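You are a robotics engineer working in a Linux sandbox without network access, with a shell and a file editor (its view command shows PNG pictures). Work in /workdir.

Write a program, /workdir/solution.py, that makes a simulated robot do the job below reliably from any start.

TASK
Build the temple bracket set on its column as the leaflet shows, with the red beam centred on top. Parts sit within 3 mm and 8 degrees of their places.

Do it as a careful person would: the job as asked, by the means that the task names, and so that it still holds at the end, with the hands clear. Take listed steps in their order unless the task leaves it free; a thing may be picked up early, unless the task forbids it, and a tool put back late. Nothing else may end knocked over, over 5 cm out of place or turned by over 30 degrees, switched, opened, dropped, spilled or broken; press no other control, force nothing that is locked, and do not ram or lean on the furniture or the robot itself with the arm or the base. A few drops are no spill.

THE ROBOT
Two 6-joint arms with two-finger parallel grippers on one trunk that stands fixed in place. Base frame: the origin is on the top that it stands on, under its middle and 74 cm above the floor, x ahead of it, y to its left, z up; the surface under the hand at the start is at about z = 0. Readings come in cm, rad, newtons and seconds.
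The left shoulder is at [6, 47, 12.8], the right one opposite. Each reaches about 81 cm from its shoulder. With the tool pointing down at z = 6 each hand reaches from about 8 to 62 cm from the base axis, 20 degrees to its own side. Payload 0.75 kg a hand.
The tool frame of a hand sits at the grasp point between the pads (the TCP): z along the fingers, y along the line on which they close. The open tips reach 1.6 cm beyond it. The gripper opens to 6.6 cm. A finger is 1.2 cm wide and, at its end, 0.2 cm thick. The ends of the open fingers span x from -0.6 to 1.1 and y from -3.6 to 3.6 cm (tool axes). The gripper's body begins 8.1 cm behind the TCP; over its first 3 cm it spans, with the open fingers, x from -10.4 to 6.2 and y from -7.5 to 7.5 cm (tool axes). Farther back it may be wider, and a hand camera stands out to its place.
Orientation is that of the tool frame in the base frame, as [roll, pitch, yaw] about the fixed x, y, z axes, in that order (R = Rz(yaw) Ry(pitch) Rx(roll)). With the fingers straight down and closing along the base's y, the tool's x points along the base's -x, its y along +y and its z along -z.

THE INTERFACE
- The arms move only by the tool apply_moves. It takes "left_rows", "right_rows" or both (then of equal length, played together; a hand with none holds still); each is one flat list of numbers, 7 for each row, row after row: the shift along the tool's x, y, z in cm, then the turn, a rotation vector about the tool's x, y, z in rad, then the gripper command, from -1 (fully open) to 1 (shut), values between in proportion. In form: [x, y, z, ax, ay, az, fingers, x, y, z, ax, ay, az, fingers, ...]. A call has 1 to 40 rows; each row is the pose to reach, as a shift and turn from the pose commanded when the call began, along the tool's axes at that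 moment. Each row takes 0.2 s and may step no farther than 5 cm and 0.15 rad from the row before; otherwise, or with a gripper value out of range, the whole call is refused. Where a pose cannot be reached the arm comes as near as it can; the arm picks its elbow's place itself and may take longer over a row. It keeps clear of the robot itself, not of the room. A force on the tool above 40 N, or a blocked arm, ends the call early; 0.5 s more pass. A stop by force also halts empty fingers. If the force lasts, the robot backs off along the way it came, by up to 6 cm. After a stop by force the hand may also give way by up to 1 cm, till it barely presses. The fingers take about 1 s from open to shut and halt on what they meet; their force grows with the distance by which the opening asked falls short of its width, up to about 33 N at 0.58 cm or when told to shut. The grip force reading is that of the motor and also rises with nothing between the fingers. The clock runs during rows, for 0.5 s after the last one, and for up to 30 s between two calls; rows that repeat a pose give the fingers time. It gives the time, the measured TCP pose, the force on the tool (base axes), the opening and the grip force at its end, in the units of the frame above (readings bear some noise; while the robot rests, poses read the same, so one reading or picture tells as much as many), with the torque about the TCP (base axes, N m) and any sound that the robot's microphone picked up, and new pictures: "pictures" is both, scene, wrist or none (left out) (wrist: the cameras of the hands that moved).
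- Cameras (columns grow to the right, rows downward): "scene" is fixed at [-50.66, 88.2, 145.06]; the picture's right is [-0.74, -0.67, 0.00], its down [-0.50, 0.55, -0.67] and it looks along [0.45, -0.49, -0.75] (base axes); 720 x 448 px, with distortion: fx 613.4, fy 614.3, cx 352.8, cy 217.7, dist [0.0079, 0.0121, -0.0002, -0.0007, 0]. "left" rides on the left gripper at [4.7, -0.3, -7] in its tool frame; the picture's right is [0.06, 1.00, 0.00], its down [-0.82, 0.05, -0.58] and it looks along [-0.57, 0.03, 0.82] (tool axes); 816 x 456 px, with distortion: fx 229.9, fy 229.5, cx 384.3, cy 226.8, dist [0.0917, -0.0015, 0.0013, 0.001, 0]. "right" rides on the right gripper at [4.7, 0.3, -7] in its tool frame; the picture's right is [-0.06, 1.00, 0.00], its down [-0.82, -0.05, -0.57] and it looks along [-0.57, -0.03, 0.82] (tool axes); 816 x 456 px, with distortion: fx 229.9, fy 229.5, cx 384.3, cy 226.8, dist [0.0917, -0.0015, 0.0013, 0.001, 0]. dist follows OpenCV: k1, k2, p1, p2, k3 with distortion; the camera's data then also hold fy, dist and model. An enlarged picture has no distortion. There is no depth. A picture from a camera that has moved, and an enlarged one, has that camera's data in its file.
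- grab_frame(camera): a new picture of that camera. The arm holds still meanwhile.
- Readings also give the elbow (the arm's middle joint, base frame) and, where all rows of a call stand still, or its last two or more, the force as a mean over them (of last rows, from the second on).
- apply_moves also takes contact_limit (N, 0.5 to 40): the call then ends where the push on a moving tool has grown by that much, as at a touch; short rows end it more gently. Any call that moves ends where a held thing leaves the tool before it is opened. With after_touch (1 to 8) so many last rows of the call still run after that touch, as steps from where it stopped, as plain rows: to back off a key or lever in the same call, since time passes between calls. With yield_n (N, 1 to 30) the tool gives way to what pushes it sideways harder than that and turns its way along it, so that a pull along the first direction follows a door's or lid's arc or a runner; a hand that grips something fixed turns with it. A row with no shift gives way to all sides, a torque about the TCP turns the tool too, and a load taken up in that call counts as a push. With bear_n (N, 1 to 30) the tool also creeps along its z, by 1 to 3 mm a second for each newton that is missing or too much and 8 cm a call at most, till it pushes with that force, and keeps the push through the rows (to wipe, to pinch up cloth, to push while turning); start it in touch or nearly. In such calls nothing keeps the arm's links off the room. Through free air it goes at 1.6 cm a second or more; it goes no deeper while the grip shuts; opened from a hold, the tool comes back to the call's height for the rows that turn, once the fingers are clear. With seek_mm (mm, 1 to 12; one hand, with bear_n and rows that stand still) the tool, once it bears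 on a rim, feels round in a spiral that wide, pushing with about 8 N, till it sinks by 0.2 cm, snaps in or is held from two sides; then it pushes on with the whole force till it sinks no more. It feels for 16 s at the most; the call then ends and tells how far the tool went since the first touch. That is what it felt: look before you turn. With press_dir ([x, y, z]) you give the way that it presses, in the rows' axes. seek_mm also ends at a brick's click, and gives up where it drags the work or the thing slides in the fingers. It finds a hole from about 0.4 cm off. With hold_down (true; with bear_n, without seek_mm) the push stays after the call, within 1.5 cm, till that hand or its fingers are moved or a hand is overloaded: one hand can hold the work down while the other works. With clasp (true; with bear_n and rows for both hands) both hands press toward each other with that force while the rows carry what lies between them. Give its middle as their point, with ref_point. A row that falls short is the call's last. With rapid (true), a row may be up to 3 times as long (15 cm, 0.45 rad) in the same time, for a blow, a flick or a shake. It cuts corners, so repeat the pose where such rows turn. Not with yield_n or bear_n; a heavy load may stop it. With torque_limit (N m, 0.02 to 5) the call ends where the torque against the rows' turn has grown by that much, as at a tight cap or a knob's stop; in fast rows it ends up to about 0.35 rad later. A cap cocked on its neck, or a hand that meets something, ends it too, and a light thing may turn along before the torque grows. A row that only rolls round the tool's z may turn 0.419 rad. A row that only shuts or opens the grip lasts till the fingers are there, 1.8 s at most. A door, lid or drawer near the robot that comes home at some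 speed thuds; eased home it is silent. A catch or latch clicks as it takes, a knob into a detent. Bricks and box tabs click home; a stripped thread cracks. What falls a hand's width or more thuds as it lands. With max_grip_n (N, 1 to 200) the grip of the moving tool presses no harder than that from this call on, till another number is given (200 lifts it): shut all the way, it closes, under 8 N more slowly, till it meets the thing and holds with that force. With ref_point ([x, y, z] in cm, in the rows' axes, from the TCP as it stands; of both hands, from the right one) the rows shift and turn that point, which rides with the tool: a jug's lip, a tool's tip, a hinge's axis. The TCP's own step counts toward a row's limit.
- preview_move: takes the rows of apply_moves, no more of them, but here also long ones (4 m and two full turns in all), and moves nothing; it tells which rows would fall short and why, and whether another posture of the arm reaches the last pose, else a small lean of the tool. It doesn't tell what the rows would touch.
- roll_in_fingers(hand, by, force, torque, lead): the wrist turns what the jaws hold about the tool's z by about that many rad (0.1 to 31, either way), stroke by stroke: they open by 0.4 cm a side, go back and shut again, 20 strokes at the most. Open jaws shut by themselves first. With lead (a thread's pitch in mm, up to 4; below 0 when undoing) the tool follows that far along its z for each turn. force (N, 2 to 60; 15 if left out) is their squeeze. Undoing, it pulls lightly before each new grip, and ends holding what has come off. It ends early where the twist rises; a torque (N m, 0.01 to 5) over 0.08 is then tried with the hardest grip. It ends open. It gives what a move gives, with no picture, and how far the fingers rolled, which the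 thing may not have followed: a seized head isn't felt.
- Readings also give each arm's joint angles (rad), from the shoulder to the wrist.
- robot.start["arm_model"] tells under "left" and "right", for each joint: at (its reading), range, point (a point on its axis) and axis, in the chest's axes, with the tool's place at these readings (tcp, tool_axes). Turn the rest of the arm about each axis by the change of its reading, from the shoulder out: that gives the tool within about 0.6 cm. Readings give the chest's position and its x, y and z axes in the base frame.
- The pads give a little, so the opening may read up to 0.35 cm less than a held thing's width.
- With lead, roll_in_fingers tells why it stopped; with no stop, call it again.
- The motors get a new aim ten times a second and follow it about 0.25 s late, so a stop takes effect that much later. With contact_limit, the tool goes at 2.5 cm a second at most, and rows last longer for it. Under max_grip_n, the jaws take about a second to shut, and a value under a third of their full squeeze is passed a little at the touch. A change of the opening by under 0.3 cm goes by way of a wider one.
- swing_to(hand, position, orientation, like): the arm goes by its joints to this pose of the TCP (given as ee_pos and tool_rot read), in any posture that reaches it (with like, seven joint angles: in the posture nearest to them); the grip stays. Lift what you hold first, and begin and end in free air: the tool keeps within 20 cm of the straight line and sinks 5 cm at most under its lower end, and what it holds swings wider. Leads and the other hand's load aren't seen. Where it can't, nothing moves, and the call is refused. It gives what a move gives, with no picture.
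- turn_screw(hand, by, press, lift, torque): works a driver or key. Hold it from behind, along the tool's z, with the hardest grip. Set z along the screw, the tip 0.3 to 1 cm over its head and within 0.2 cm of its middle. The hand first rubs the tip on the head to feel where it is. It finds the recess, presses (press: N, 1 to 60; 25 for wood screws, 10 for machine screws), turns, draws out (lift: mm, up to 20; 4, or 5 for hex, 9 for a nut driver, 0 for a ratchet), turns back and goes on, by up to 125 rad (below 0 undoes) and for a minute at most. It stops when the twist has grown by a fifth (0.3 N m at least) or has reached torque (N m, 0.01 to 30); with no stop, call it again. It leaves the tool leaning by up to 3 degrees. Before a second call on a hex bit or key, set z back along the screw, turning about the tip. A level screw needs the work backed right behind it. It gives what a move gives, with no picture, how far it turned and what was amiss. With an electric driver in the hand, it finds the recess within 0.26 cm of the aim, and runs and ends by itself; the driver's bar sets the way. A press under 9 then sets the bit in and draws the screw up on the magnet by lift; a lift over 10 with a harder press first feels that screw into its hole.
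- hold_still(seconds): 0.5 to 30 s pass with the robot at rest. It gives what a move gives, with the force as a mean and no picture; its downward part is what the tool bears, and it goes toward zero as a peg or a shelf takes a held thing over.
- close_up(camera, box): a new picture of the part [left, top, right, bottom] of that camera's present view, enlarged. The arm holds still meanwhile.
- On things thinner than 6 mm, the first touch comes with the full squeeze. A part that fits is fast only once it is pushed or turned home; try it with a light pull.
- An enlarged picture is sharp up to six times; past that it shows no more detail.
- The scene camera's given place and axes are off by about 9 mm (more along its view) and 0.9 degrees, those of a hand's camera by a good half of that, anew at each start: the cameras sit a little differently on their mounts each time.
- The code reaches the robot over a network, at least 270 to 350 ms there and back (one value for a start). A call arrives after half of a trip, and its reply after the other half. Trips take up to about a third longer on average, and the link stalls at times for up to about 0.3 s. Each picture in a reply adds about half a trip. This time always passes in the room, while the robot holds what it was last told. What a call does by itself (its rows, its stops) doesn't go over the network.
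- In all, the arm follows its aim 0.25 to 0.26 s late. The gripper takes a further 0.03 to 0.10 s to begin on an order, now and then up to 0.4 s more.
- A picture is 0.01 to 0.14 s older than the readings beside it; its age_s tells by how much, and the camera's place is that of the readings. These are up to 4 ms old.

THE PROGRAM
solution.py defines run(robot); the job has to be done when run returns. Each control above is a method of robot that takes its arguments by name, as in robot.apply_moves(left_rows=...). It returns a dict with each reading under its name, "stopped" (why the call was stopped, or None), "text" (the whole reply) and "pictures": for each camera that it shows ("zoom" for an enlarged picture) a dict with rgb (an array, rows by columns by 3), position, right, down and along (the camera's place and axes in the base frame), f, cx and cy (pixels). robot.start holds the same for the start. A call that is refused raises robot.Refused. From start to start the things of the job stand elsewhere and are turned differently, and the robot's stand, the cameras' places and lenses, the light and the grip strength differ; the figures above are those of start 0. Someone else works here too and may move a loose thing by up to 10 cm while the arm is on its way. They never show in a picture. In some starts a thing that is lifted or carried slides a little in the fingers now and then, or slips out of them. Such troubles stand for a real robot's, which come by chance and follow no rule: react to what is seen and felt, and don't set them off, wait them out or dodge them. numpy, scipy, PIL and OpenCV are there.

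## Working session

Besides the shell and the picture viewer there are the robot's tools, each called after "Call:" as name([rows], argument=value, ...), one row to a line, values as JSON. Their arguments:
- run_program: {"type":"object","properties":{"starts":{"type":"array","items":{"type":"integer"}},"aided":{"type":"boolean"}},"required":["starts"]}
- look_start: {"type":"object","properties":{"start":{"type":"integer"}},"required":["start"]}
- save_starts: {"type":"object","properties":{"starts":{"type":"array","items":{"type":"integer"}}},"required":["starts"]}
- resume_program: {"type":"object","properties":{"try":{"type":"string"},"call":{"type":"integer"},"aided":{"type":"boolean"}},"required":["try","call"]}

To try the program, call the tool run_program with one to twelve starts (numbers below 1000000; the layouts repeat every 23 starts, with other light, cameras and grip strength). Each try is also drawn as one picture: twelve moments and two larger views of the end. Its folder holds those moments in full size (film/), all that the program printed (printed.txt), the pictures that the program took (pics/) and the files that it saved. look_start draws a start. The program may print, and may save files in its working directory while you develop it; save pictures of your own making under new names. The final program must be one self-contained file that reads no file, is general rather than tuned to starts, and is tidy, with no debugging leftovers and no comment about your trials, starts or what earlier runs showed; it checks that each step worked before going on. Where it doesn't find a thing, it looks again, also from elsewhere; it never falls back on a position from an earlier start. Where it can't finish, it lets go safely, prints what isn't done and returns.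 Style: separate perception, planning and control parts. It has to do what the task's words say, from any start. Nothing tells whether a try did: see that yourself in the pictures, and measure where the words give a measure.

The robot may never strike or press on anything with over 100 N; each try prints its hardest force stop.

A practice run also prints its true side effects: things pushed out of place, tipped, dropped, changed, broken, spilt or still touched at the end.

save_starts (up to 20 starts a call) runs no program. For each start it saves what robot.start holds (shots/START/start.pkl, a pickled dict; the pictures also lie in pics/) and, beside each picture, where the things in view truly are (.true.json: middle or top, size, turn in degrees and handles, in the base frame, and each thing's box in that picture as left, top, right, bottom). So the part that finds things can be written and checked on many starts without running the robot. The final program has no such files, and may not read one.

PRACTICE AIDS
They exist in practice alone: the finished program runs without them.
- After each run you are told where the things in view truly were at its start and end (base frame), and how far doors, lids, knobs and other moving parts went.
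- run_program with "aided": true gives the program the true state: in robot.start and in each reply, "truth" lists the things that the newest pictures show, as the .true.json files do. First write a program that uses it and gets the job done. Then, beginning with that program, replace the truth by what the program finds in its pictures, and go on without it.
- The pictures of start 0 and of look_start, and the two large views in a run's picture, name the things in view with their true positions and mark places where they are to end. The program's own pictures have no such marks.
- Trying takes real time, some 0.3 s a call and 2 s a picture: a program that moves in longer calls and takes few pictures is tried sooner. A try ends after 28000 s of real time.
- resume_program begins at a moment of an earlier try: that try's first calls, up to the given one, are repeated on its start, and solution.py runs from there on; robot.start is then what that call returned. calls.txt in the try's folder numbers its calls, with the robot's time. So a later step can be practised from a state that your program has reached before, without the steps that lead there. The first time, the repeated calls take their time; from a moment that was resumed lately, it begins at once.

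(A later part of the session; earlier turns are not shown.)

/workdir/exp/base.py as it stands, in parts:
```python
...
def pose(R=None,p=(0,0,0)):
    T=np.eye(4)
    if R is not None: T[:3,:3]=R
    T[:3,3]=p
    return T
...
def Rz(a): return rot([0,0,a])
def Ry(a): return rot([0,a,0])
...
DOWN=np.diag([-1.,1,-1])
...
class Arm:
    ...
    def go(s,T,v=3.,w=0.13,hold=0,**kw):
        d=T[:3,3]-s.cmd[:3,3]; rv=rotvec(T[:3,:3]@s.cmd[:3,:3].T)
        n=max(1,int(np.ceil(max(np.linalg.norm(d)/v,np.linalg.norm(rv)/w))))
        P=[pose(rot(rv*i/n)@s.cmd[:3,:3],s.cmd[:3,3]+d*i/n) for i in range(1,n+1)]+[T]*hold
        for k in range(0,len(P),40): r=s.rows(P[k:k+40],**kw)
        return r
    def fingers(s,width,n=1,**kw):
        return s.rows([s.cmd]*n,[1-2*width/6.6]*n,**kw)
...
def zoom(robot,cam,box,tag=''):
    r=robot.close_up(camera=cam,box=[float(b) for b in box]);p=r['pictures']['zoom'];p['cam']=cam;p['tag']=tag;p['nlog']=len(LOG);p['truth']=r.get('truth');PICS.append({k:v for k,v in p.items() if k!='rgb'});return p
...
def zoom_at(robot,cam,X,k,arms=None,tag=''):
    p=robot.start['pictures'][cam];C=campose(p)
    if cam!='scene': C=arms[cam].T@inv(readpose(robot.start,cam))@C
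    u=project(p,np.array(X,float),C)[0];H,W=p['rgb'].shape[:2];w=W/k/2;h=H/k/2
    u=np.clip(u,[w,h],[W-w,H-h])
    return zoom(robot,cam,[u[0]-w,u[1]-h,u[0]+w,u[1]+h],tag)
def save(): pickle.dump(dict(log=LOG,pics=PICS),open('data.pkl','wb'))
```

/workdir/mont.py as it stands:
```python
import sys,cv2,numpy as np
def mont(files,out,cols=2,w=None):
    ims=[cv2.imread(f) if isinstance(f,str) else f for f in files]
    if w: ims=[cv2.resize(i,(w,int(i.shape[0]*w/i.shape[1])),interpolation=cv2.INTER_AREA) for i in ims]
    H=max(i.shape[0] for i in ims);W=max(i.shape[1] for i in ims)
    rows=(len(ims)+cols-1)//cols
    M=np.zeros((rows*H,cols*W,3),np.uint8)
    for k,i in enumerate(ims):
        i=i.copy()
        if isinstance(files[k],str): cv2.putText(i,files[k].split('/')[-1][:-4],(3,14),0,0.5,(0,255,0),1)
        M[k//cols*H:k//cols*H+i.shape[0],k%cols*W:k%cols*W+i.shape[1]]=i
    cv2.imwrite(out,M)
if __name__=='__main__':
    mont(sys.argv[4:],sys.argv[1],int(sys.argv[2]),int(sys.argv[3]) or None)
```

View /workdir/v/a.png

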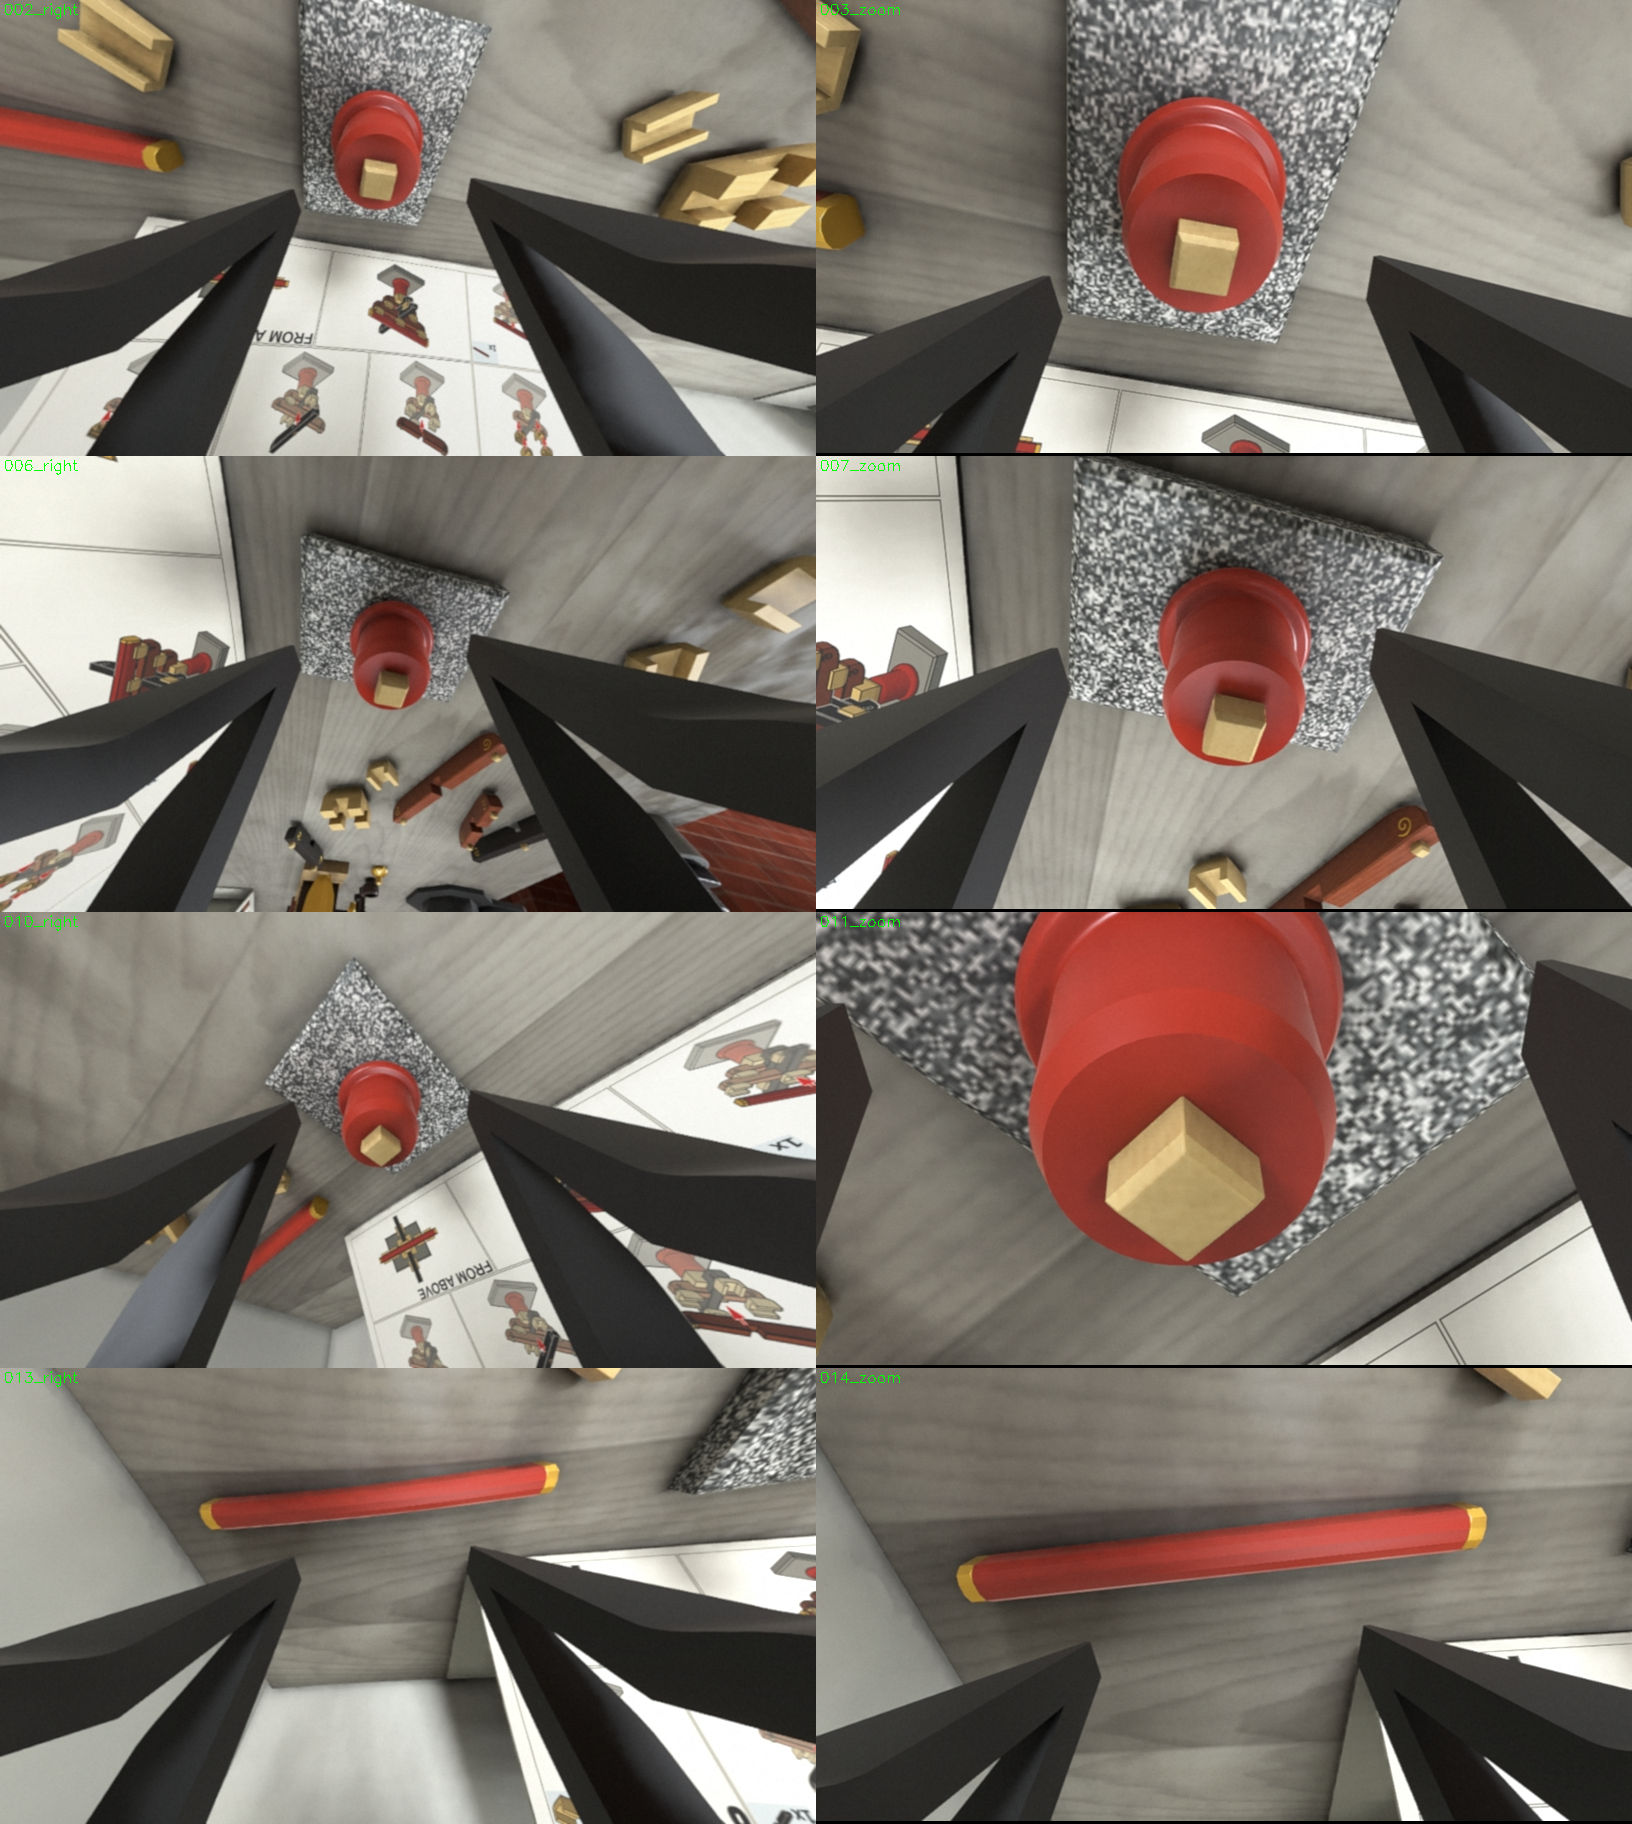

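View /workdir/v/b.png

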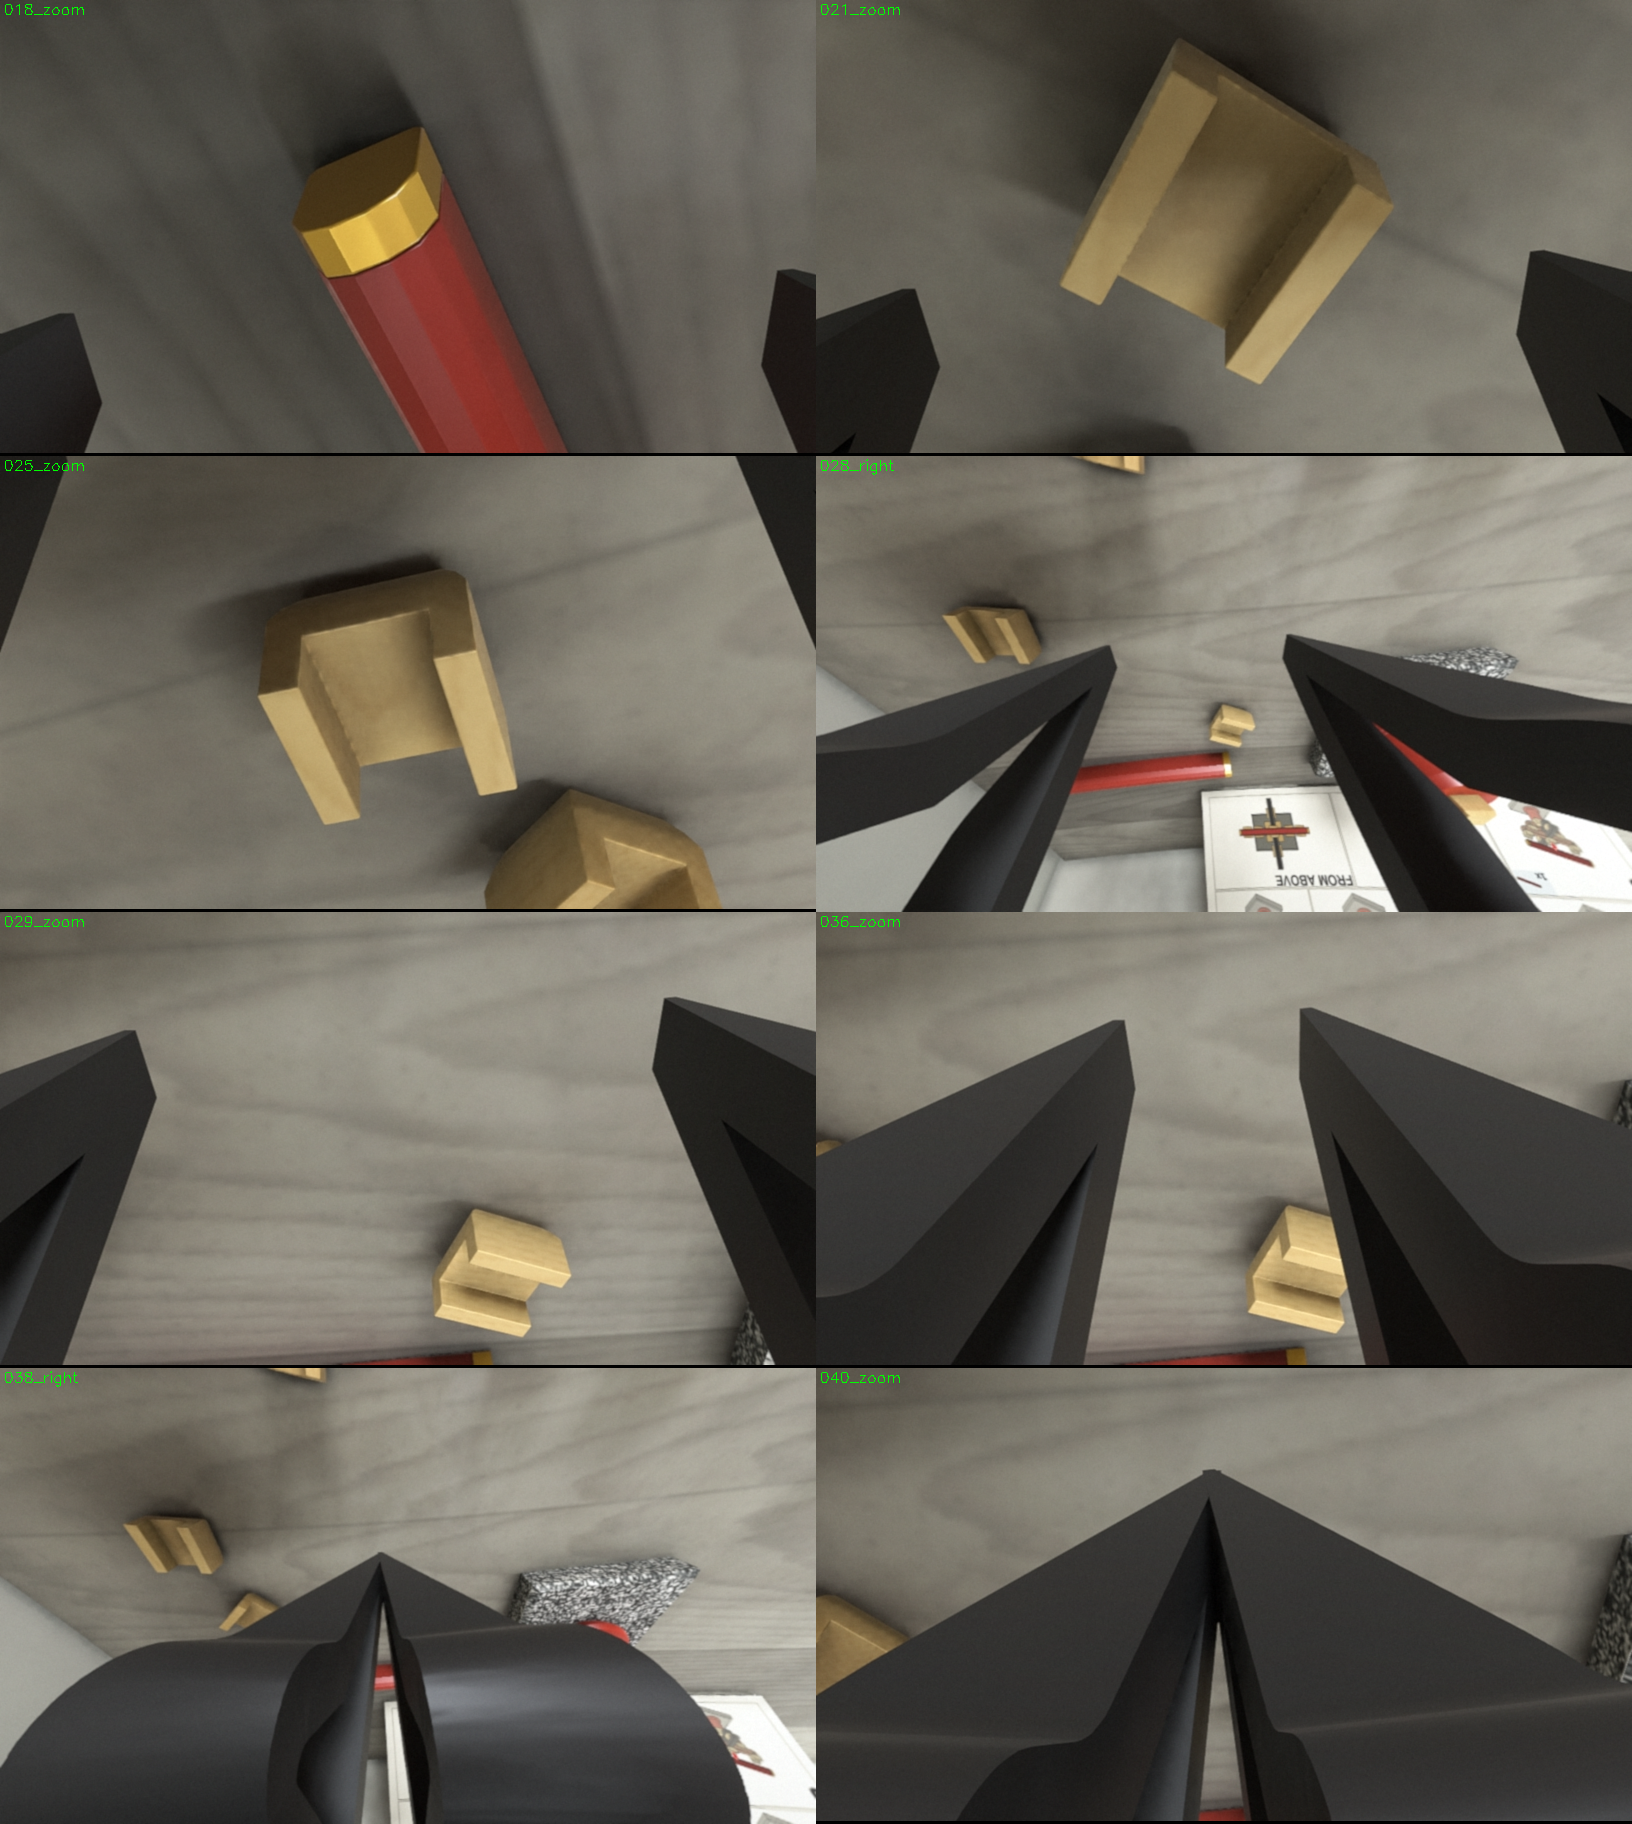

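View /workdir/v/c.png

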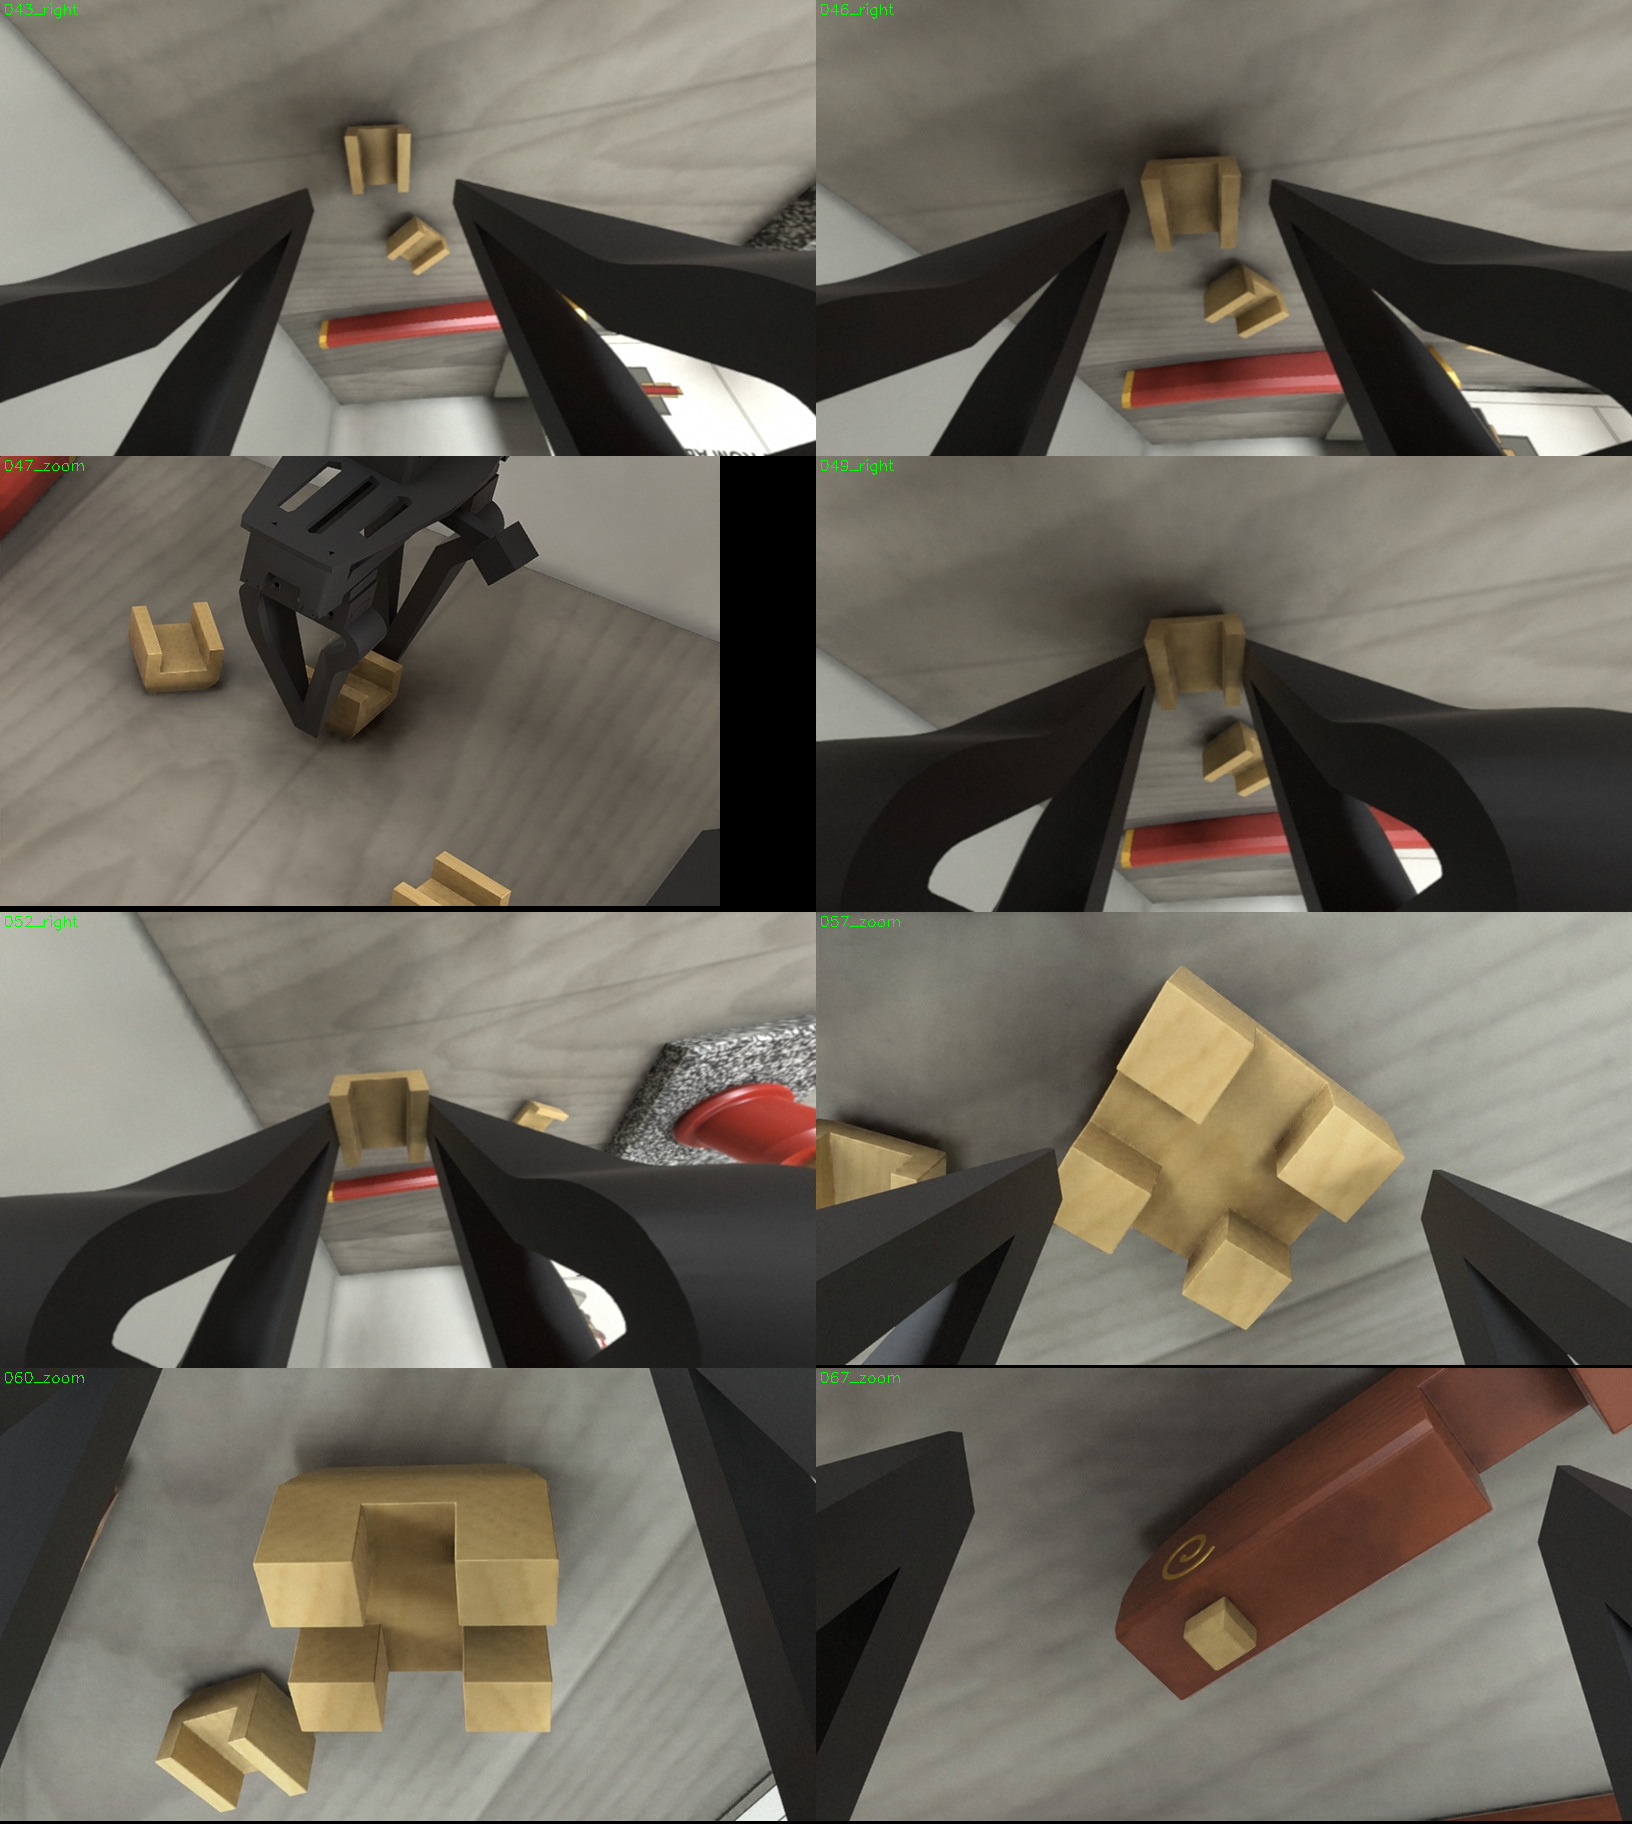

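View /workdir/v/d.png

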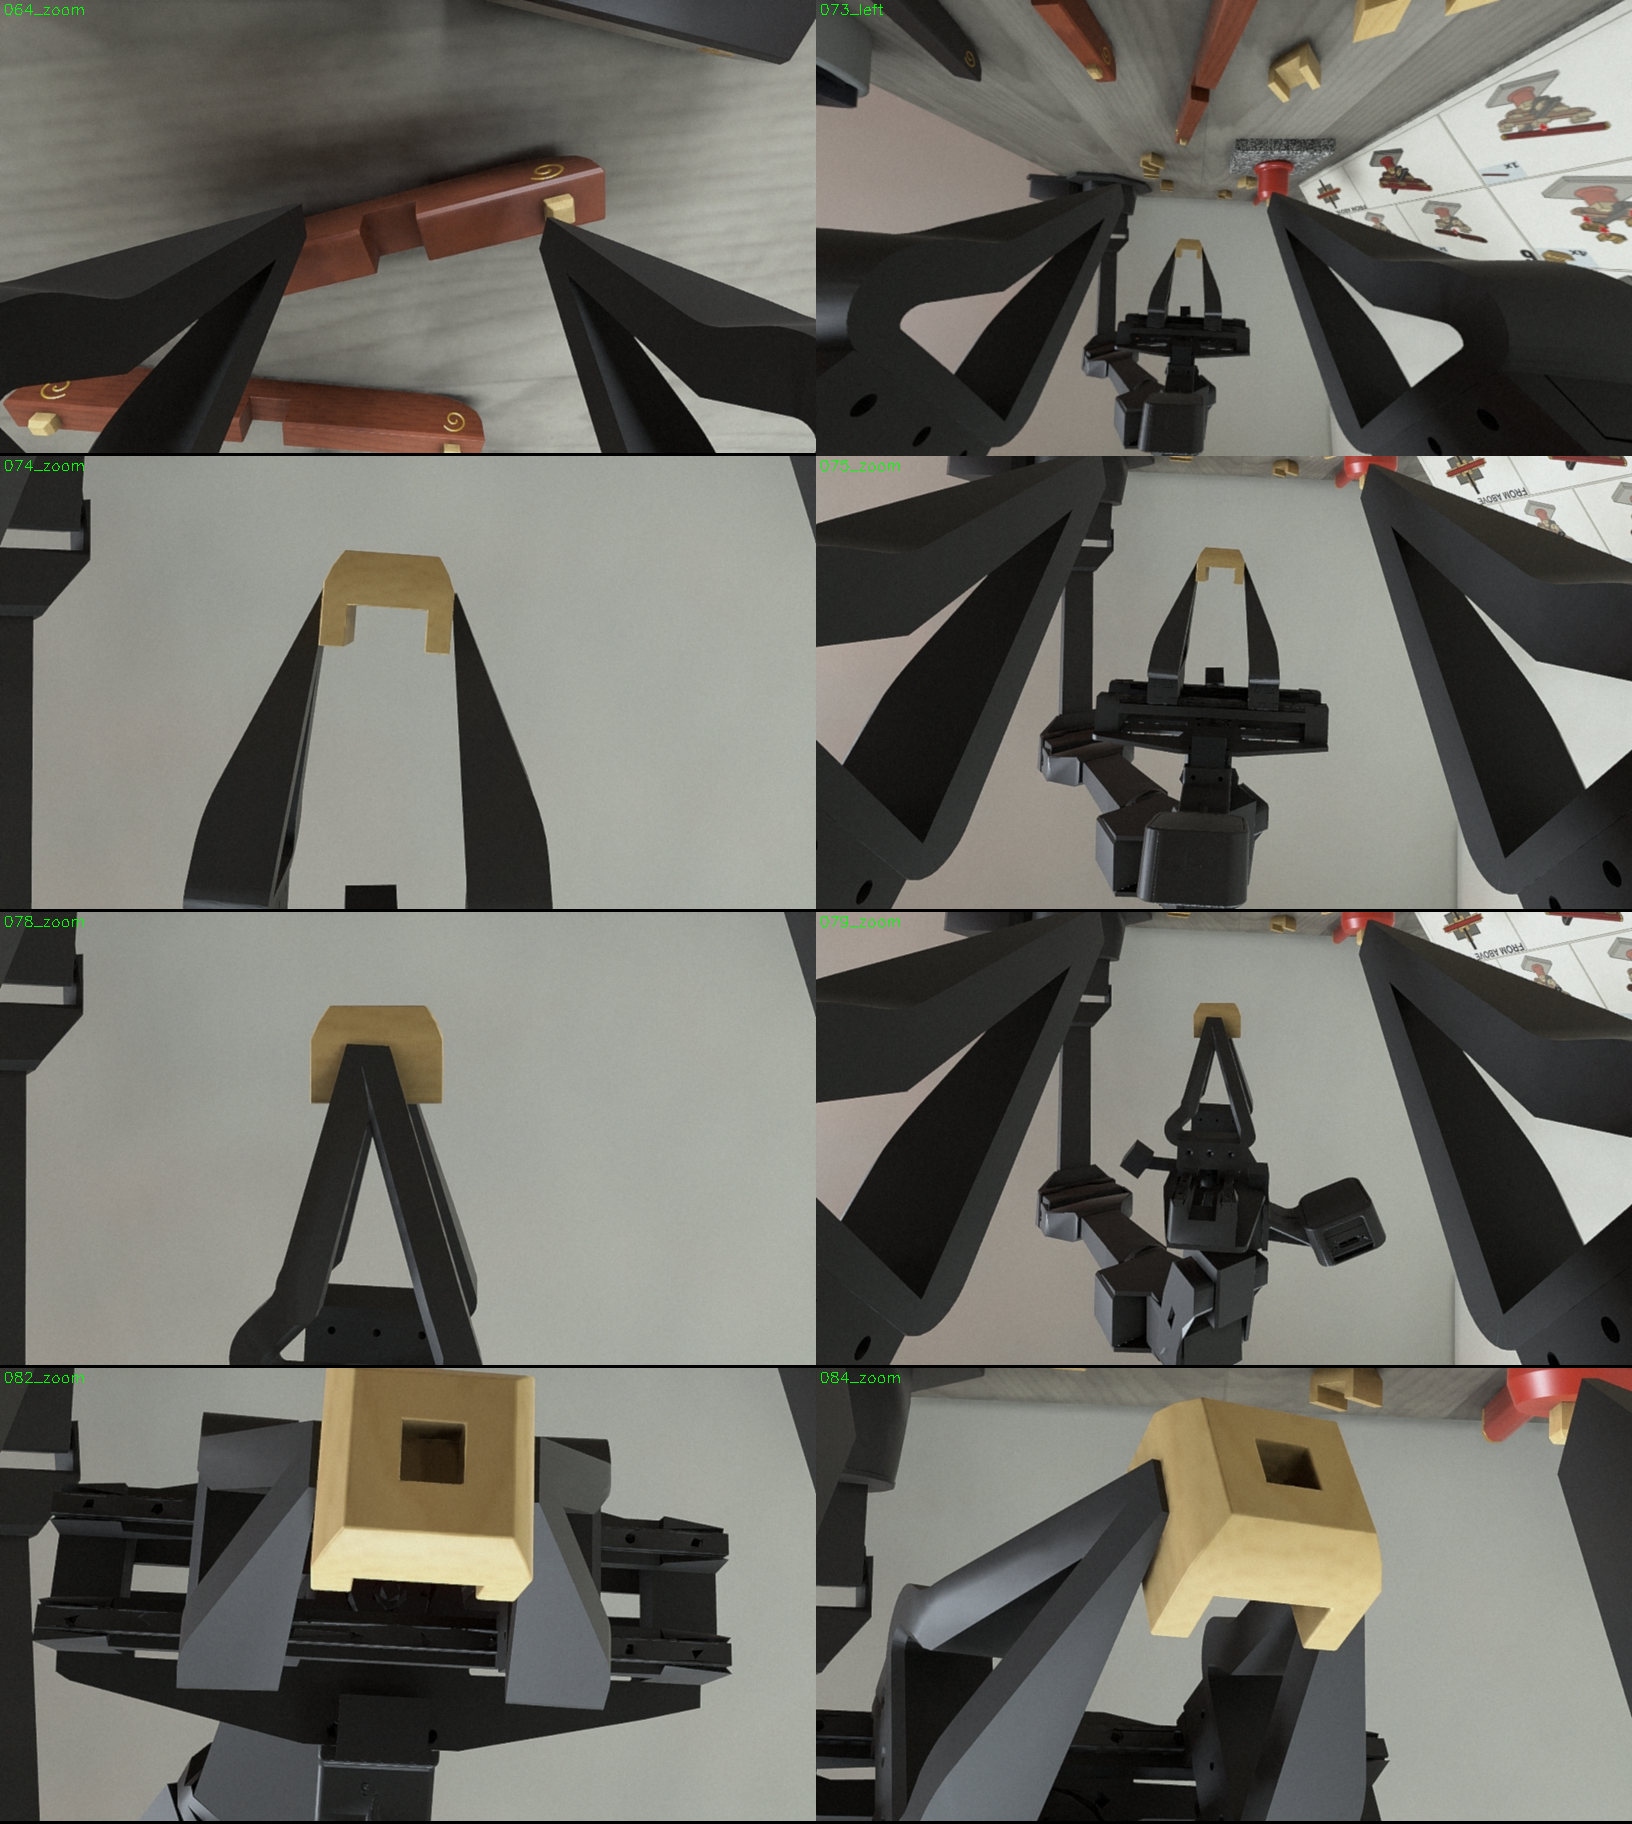

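```bash
cd /workdir; cat > exp/e3.py <<'E'
def run(robot):
    t0=time.time()
    R=Arm(robot,'right');L=Arm(robot,'left');arms={'right':R,'left':L}
    truth=robot.start['truth']
    def find(n,k=0): return [t for t in truth if t['name']==n][k]
    def show(A,B,name,yaw,z,sg,k,views):
        s=find(name)['centre'];y=np.radians(yaw)
        A.go(pose(Rz(y)@DOWN,[s[0],s[1],14]))
        A.go(pose(Rz(y)@DOWN,[s[0],s[1],8]))
        off=np.array([s[0],s[1],8])-A.T[:3,3]
        zoom_at(robot,A.side,s,2,arms,'pre')
        P=pose(Rz(y)@DOWN,np.array([s[0],s[1],z])+off)
        A.go(P,v=1,hold=1)
        r=A.fingers(0,1,max_grip_n=15);print(name,r[A.side+'_opening'],A.T[:3,3])
        zoom(robot,A.side,[180,60,588,288],'grip')
        A.go(pose(Rz(y)@DOWN,[s[0],s[1],16]))
        zoom(robot,A.side,[180,60,588,288],'lift')
        for a,t in views:
            A.go(pose(Rz(-sg*1.57)@Ry(-t)@Rz(sg*a)@DOWN,[30,sg*6,19]),hold=1)
            zoom_at(robot,B.side,A.T[:3,3]+A.T[:3,2],k,arms,name)
        A.go(pose(Rz(y)@DOWN,[s[0],s[1],14]));A.go(P,v=2);A.fingers(6.6);A.go(pose(Rz(y)@DOWN,[s[0],s[1],14]))
    R.go(pose(Rz(1.57)@Ry(-0.9)@DOWN,[30,-11,17]))
    show(L,R,'short reddish arm',-80,2.6,1,3.6,[(1.57,0),(1.57,0.8)])
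    show(L,R,'short black arm',-63,2.6,1,3.6,[(1.57,0),(1.57,0.8),(0.5,0.3)])
    show(L,R,'large bearing block',-63,3.0,1,5,[(0,0),(0,1.0)])
    R.go(pose(DOWN,[30,-35,20]))
    L.go(pose(Rz(-1.57)@Ry(-0.9)@DOWN,[30,13,17]))
    show(R,L,'eave beam',93,2.5,-1,2.4,[(1.57,0),(1.57,0.8)])
    save()
    print(time.time()-t0)
E
cat exp/base.py exp/e3.py > solution.py
```

```text
(no output)
```

Call:
run_program(starts=[7], aided=true)

```text
start 7: the program ran to its end; ended at 125 s after 69 calls; force stops 0; side effects: none; picture: runs/006_start7/film.png
truly, at the start (base frame, cm): stone-footed column middle [42.7, -20.9, 4.5], turned -177.0 degrees; large bearing block middle [40.7, 7.0, 1.8], turned 117.0 degrees; short reddish arm middle [20.9, 4.7, 1.6], turned 100.0 degrees; short black arm middle [44.9, 24.1, 1.6], turned -63.0 degrees; long reddish arm middle [30.2, -2.7, 1.6], turned 76.0 degrees; long black arm middle [12.9, 6.2, 1.6], turned 75.0 degrees; small bearing block middle [37.8, -1.7, 1.2], turned 134.0 degrees; small bearing block middle [20.3, -30.0, 1.2], turned -10.0 degrees; small bearing block middle [31.2, -50.6, 1.2], turned -5.0 degrees; small bearing block middle [38.0, -48.9, 1.2], turned 131.0 degrees; small bearing block middle [41.4, -35.4, 1.2], turned 65.0 degrees; small bearing block middle [21.6, -24.1, 1.2], turned -50.0 degrees; small bearing block middle [22.0, -41.1, 1.2], turned -11.0 degrees; eave beam middle [48.7, -47.2, 1.2], turned 93.0 degrees; arch panel middle [39.8, 48.6, 6.5], turned 0.0 degrees; lattice panel middle [39.8, 44.2, 6.5], turned 0.0 degrees
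truly, at the end (base frame, cm): stone-footed column middle [42.7, -20.9, 4.5], turned -177.0 degrees; large bearing block middle [40.9, 7.1, 1.8], turned 116.0 degrees; short reddish arm middle [21.1, 5.8, 1.6], turned 96.0 degrees; short black arm middle [44.8, 23.8, 1.6], turned -65.0 degrees; long reddish arm middle [30.2, -2.7, 1.6], turned 76.0 degrees; long black arm middle [12.9, 6.2, 1.6], turned 75.0 degrees; small bearing block middle [37.8, -1.7, 1.2], turned 134.0 degrees; small bearing block middle [20.3, -30.0, 1.2], turned -10.0 degrees; small bearing block middle [31.2, -50.6, 1.2], turned -5.0 degrees; small bearing block middle [38.0, -48.9, 1.2], turned 131.0 degrees; small bearing block middle [41.4, -35.4, 1.2], turned 65.0 degrees; small bearing block middle [21.6, -24.1, 1.2], turned -50.0 degrees; small bearing block middle [22.0, -41.1, 1.2], turned -11.0 degrees; eave beam middle [48.8, -47.1, 1.2], turned 93.0 degrees; leaf halo middle [39.8, 35.2, 6.6], turned 0.0 degrees; censer lid middle [28.3, 34.0, 1.5], turned -90.0 degrees
short reddish arm 1.75 [21.04  5.06  2.43]
STOP t: 17.3
left_ee_pos: [21.03, 4.96, 13.9]
left_tool_rot: [3.136, -0.044, 1.751]
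left_contact_force: [-1.0, -0.1, 0.1]
left_moment: [-0.03, -0.02, 0.0]
left_opening: 0.0
left_grasp_force: 0.1
left_joint angles: [1.232, 0.353, 0.0, 1.388, -0.012, 1.445, -0.159]
left_elbow: [11.31, 31.99, 38.89]
right_ee_pos: [30.05, -11.09, 16.96]
right_tool_rot: [-3.133, 0.892, -1.565]
right_contact_force: [-0.2, 0.3, -1.0]
right_moment: [0.0, -0.07, -0.1]
right_opening: 6.6
right_grasp_force: 0.0
right_joint angles: [0.705, -0.044, 0.0, 2.082, 1.056, 0.742, -1.555]
right_elbow: [9.49, -43.99, 43.0]
left joints allow a turn about the tool's z of: [2.793, -3.142]
chest position: [-0.0, 0.02, 12.81]
chest axes: [[1.0, 0.0, 0.0], [0.0, 1.0, 0.0], [0.0, 0.0, 1.0]]
stopped in row 5 (left hand): the held thing left the tool; the commanded pose is now the measured one
short black arm 1.75 [44.75 24.11  2.5 ]
large bearing block 5.67 [40.74  6.9   2.66]
eave beam 1.75 [ 48.51 -47.14   2.31]
132.06722021102905
```

```bash
cd /workdir; F=$(ls runs/006_start7/pics/*.png | grep -v 000_); echo $F | wc -w; python3 mont.py v/a.png 2 0 $(echo "$F" | sed -n '2p;8,11p;14,16p;20,21p')
```

```text
21
```

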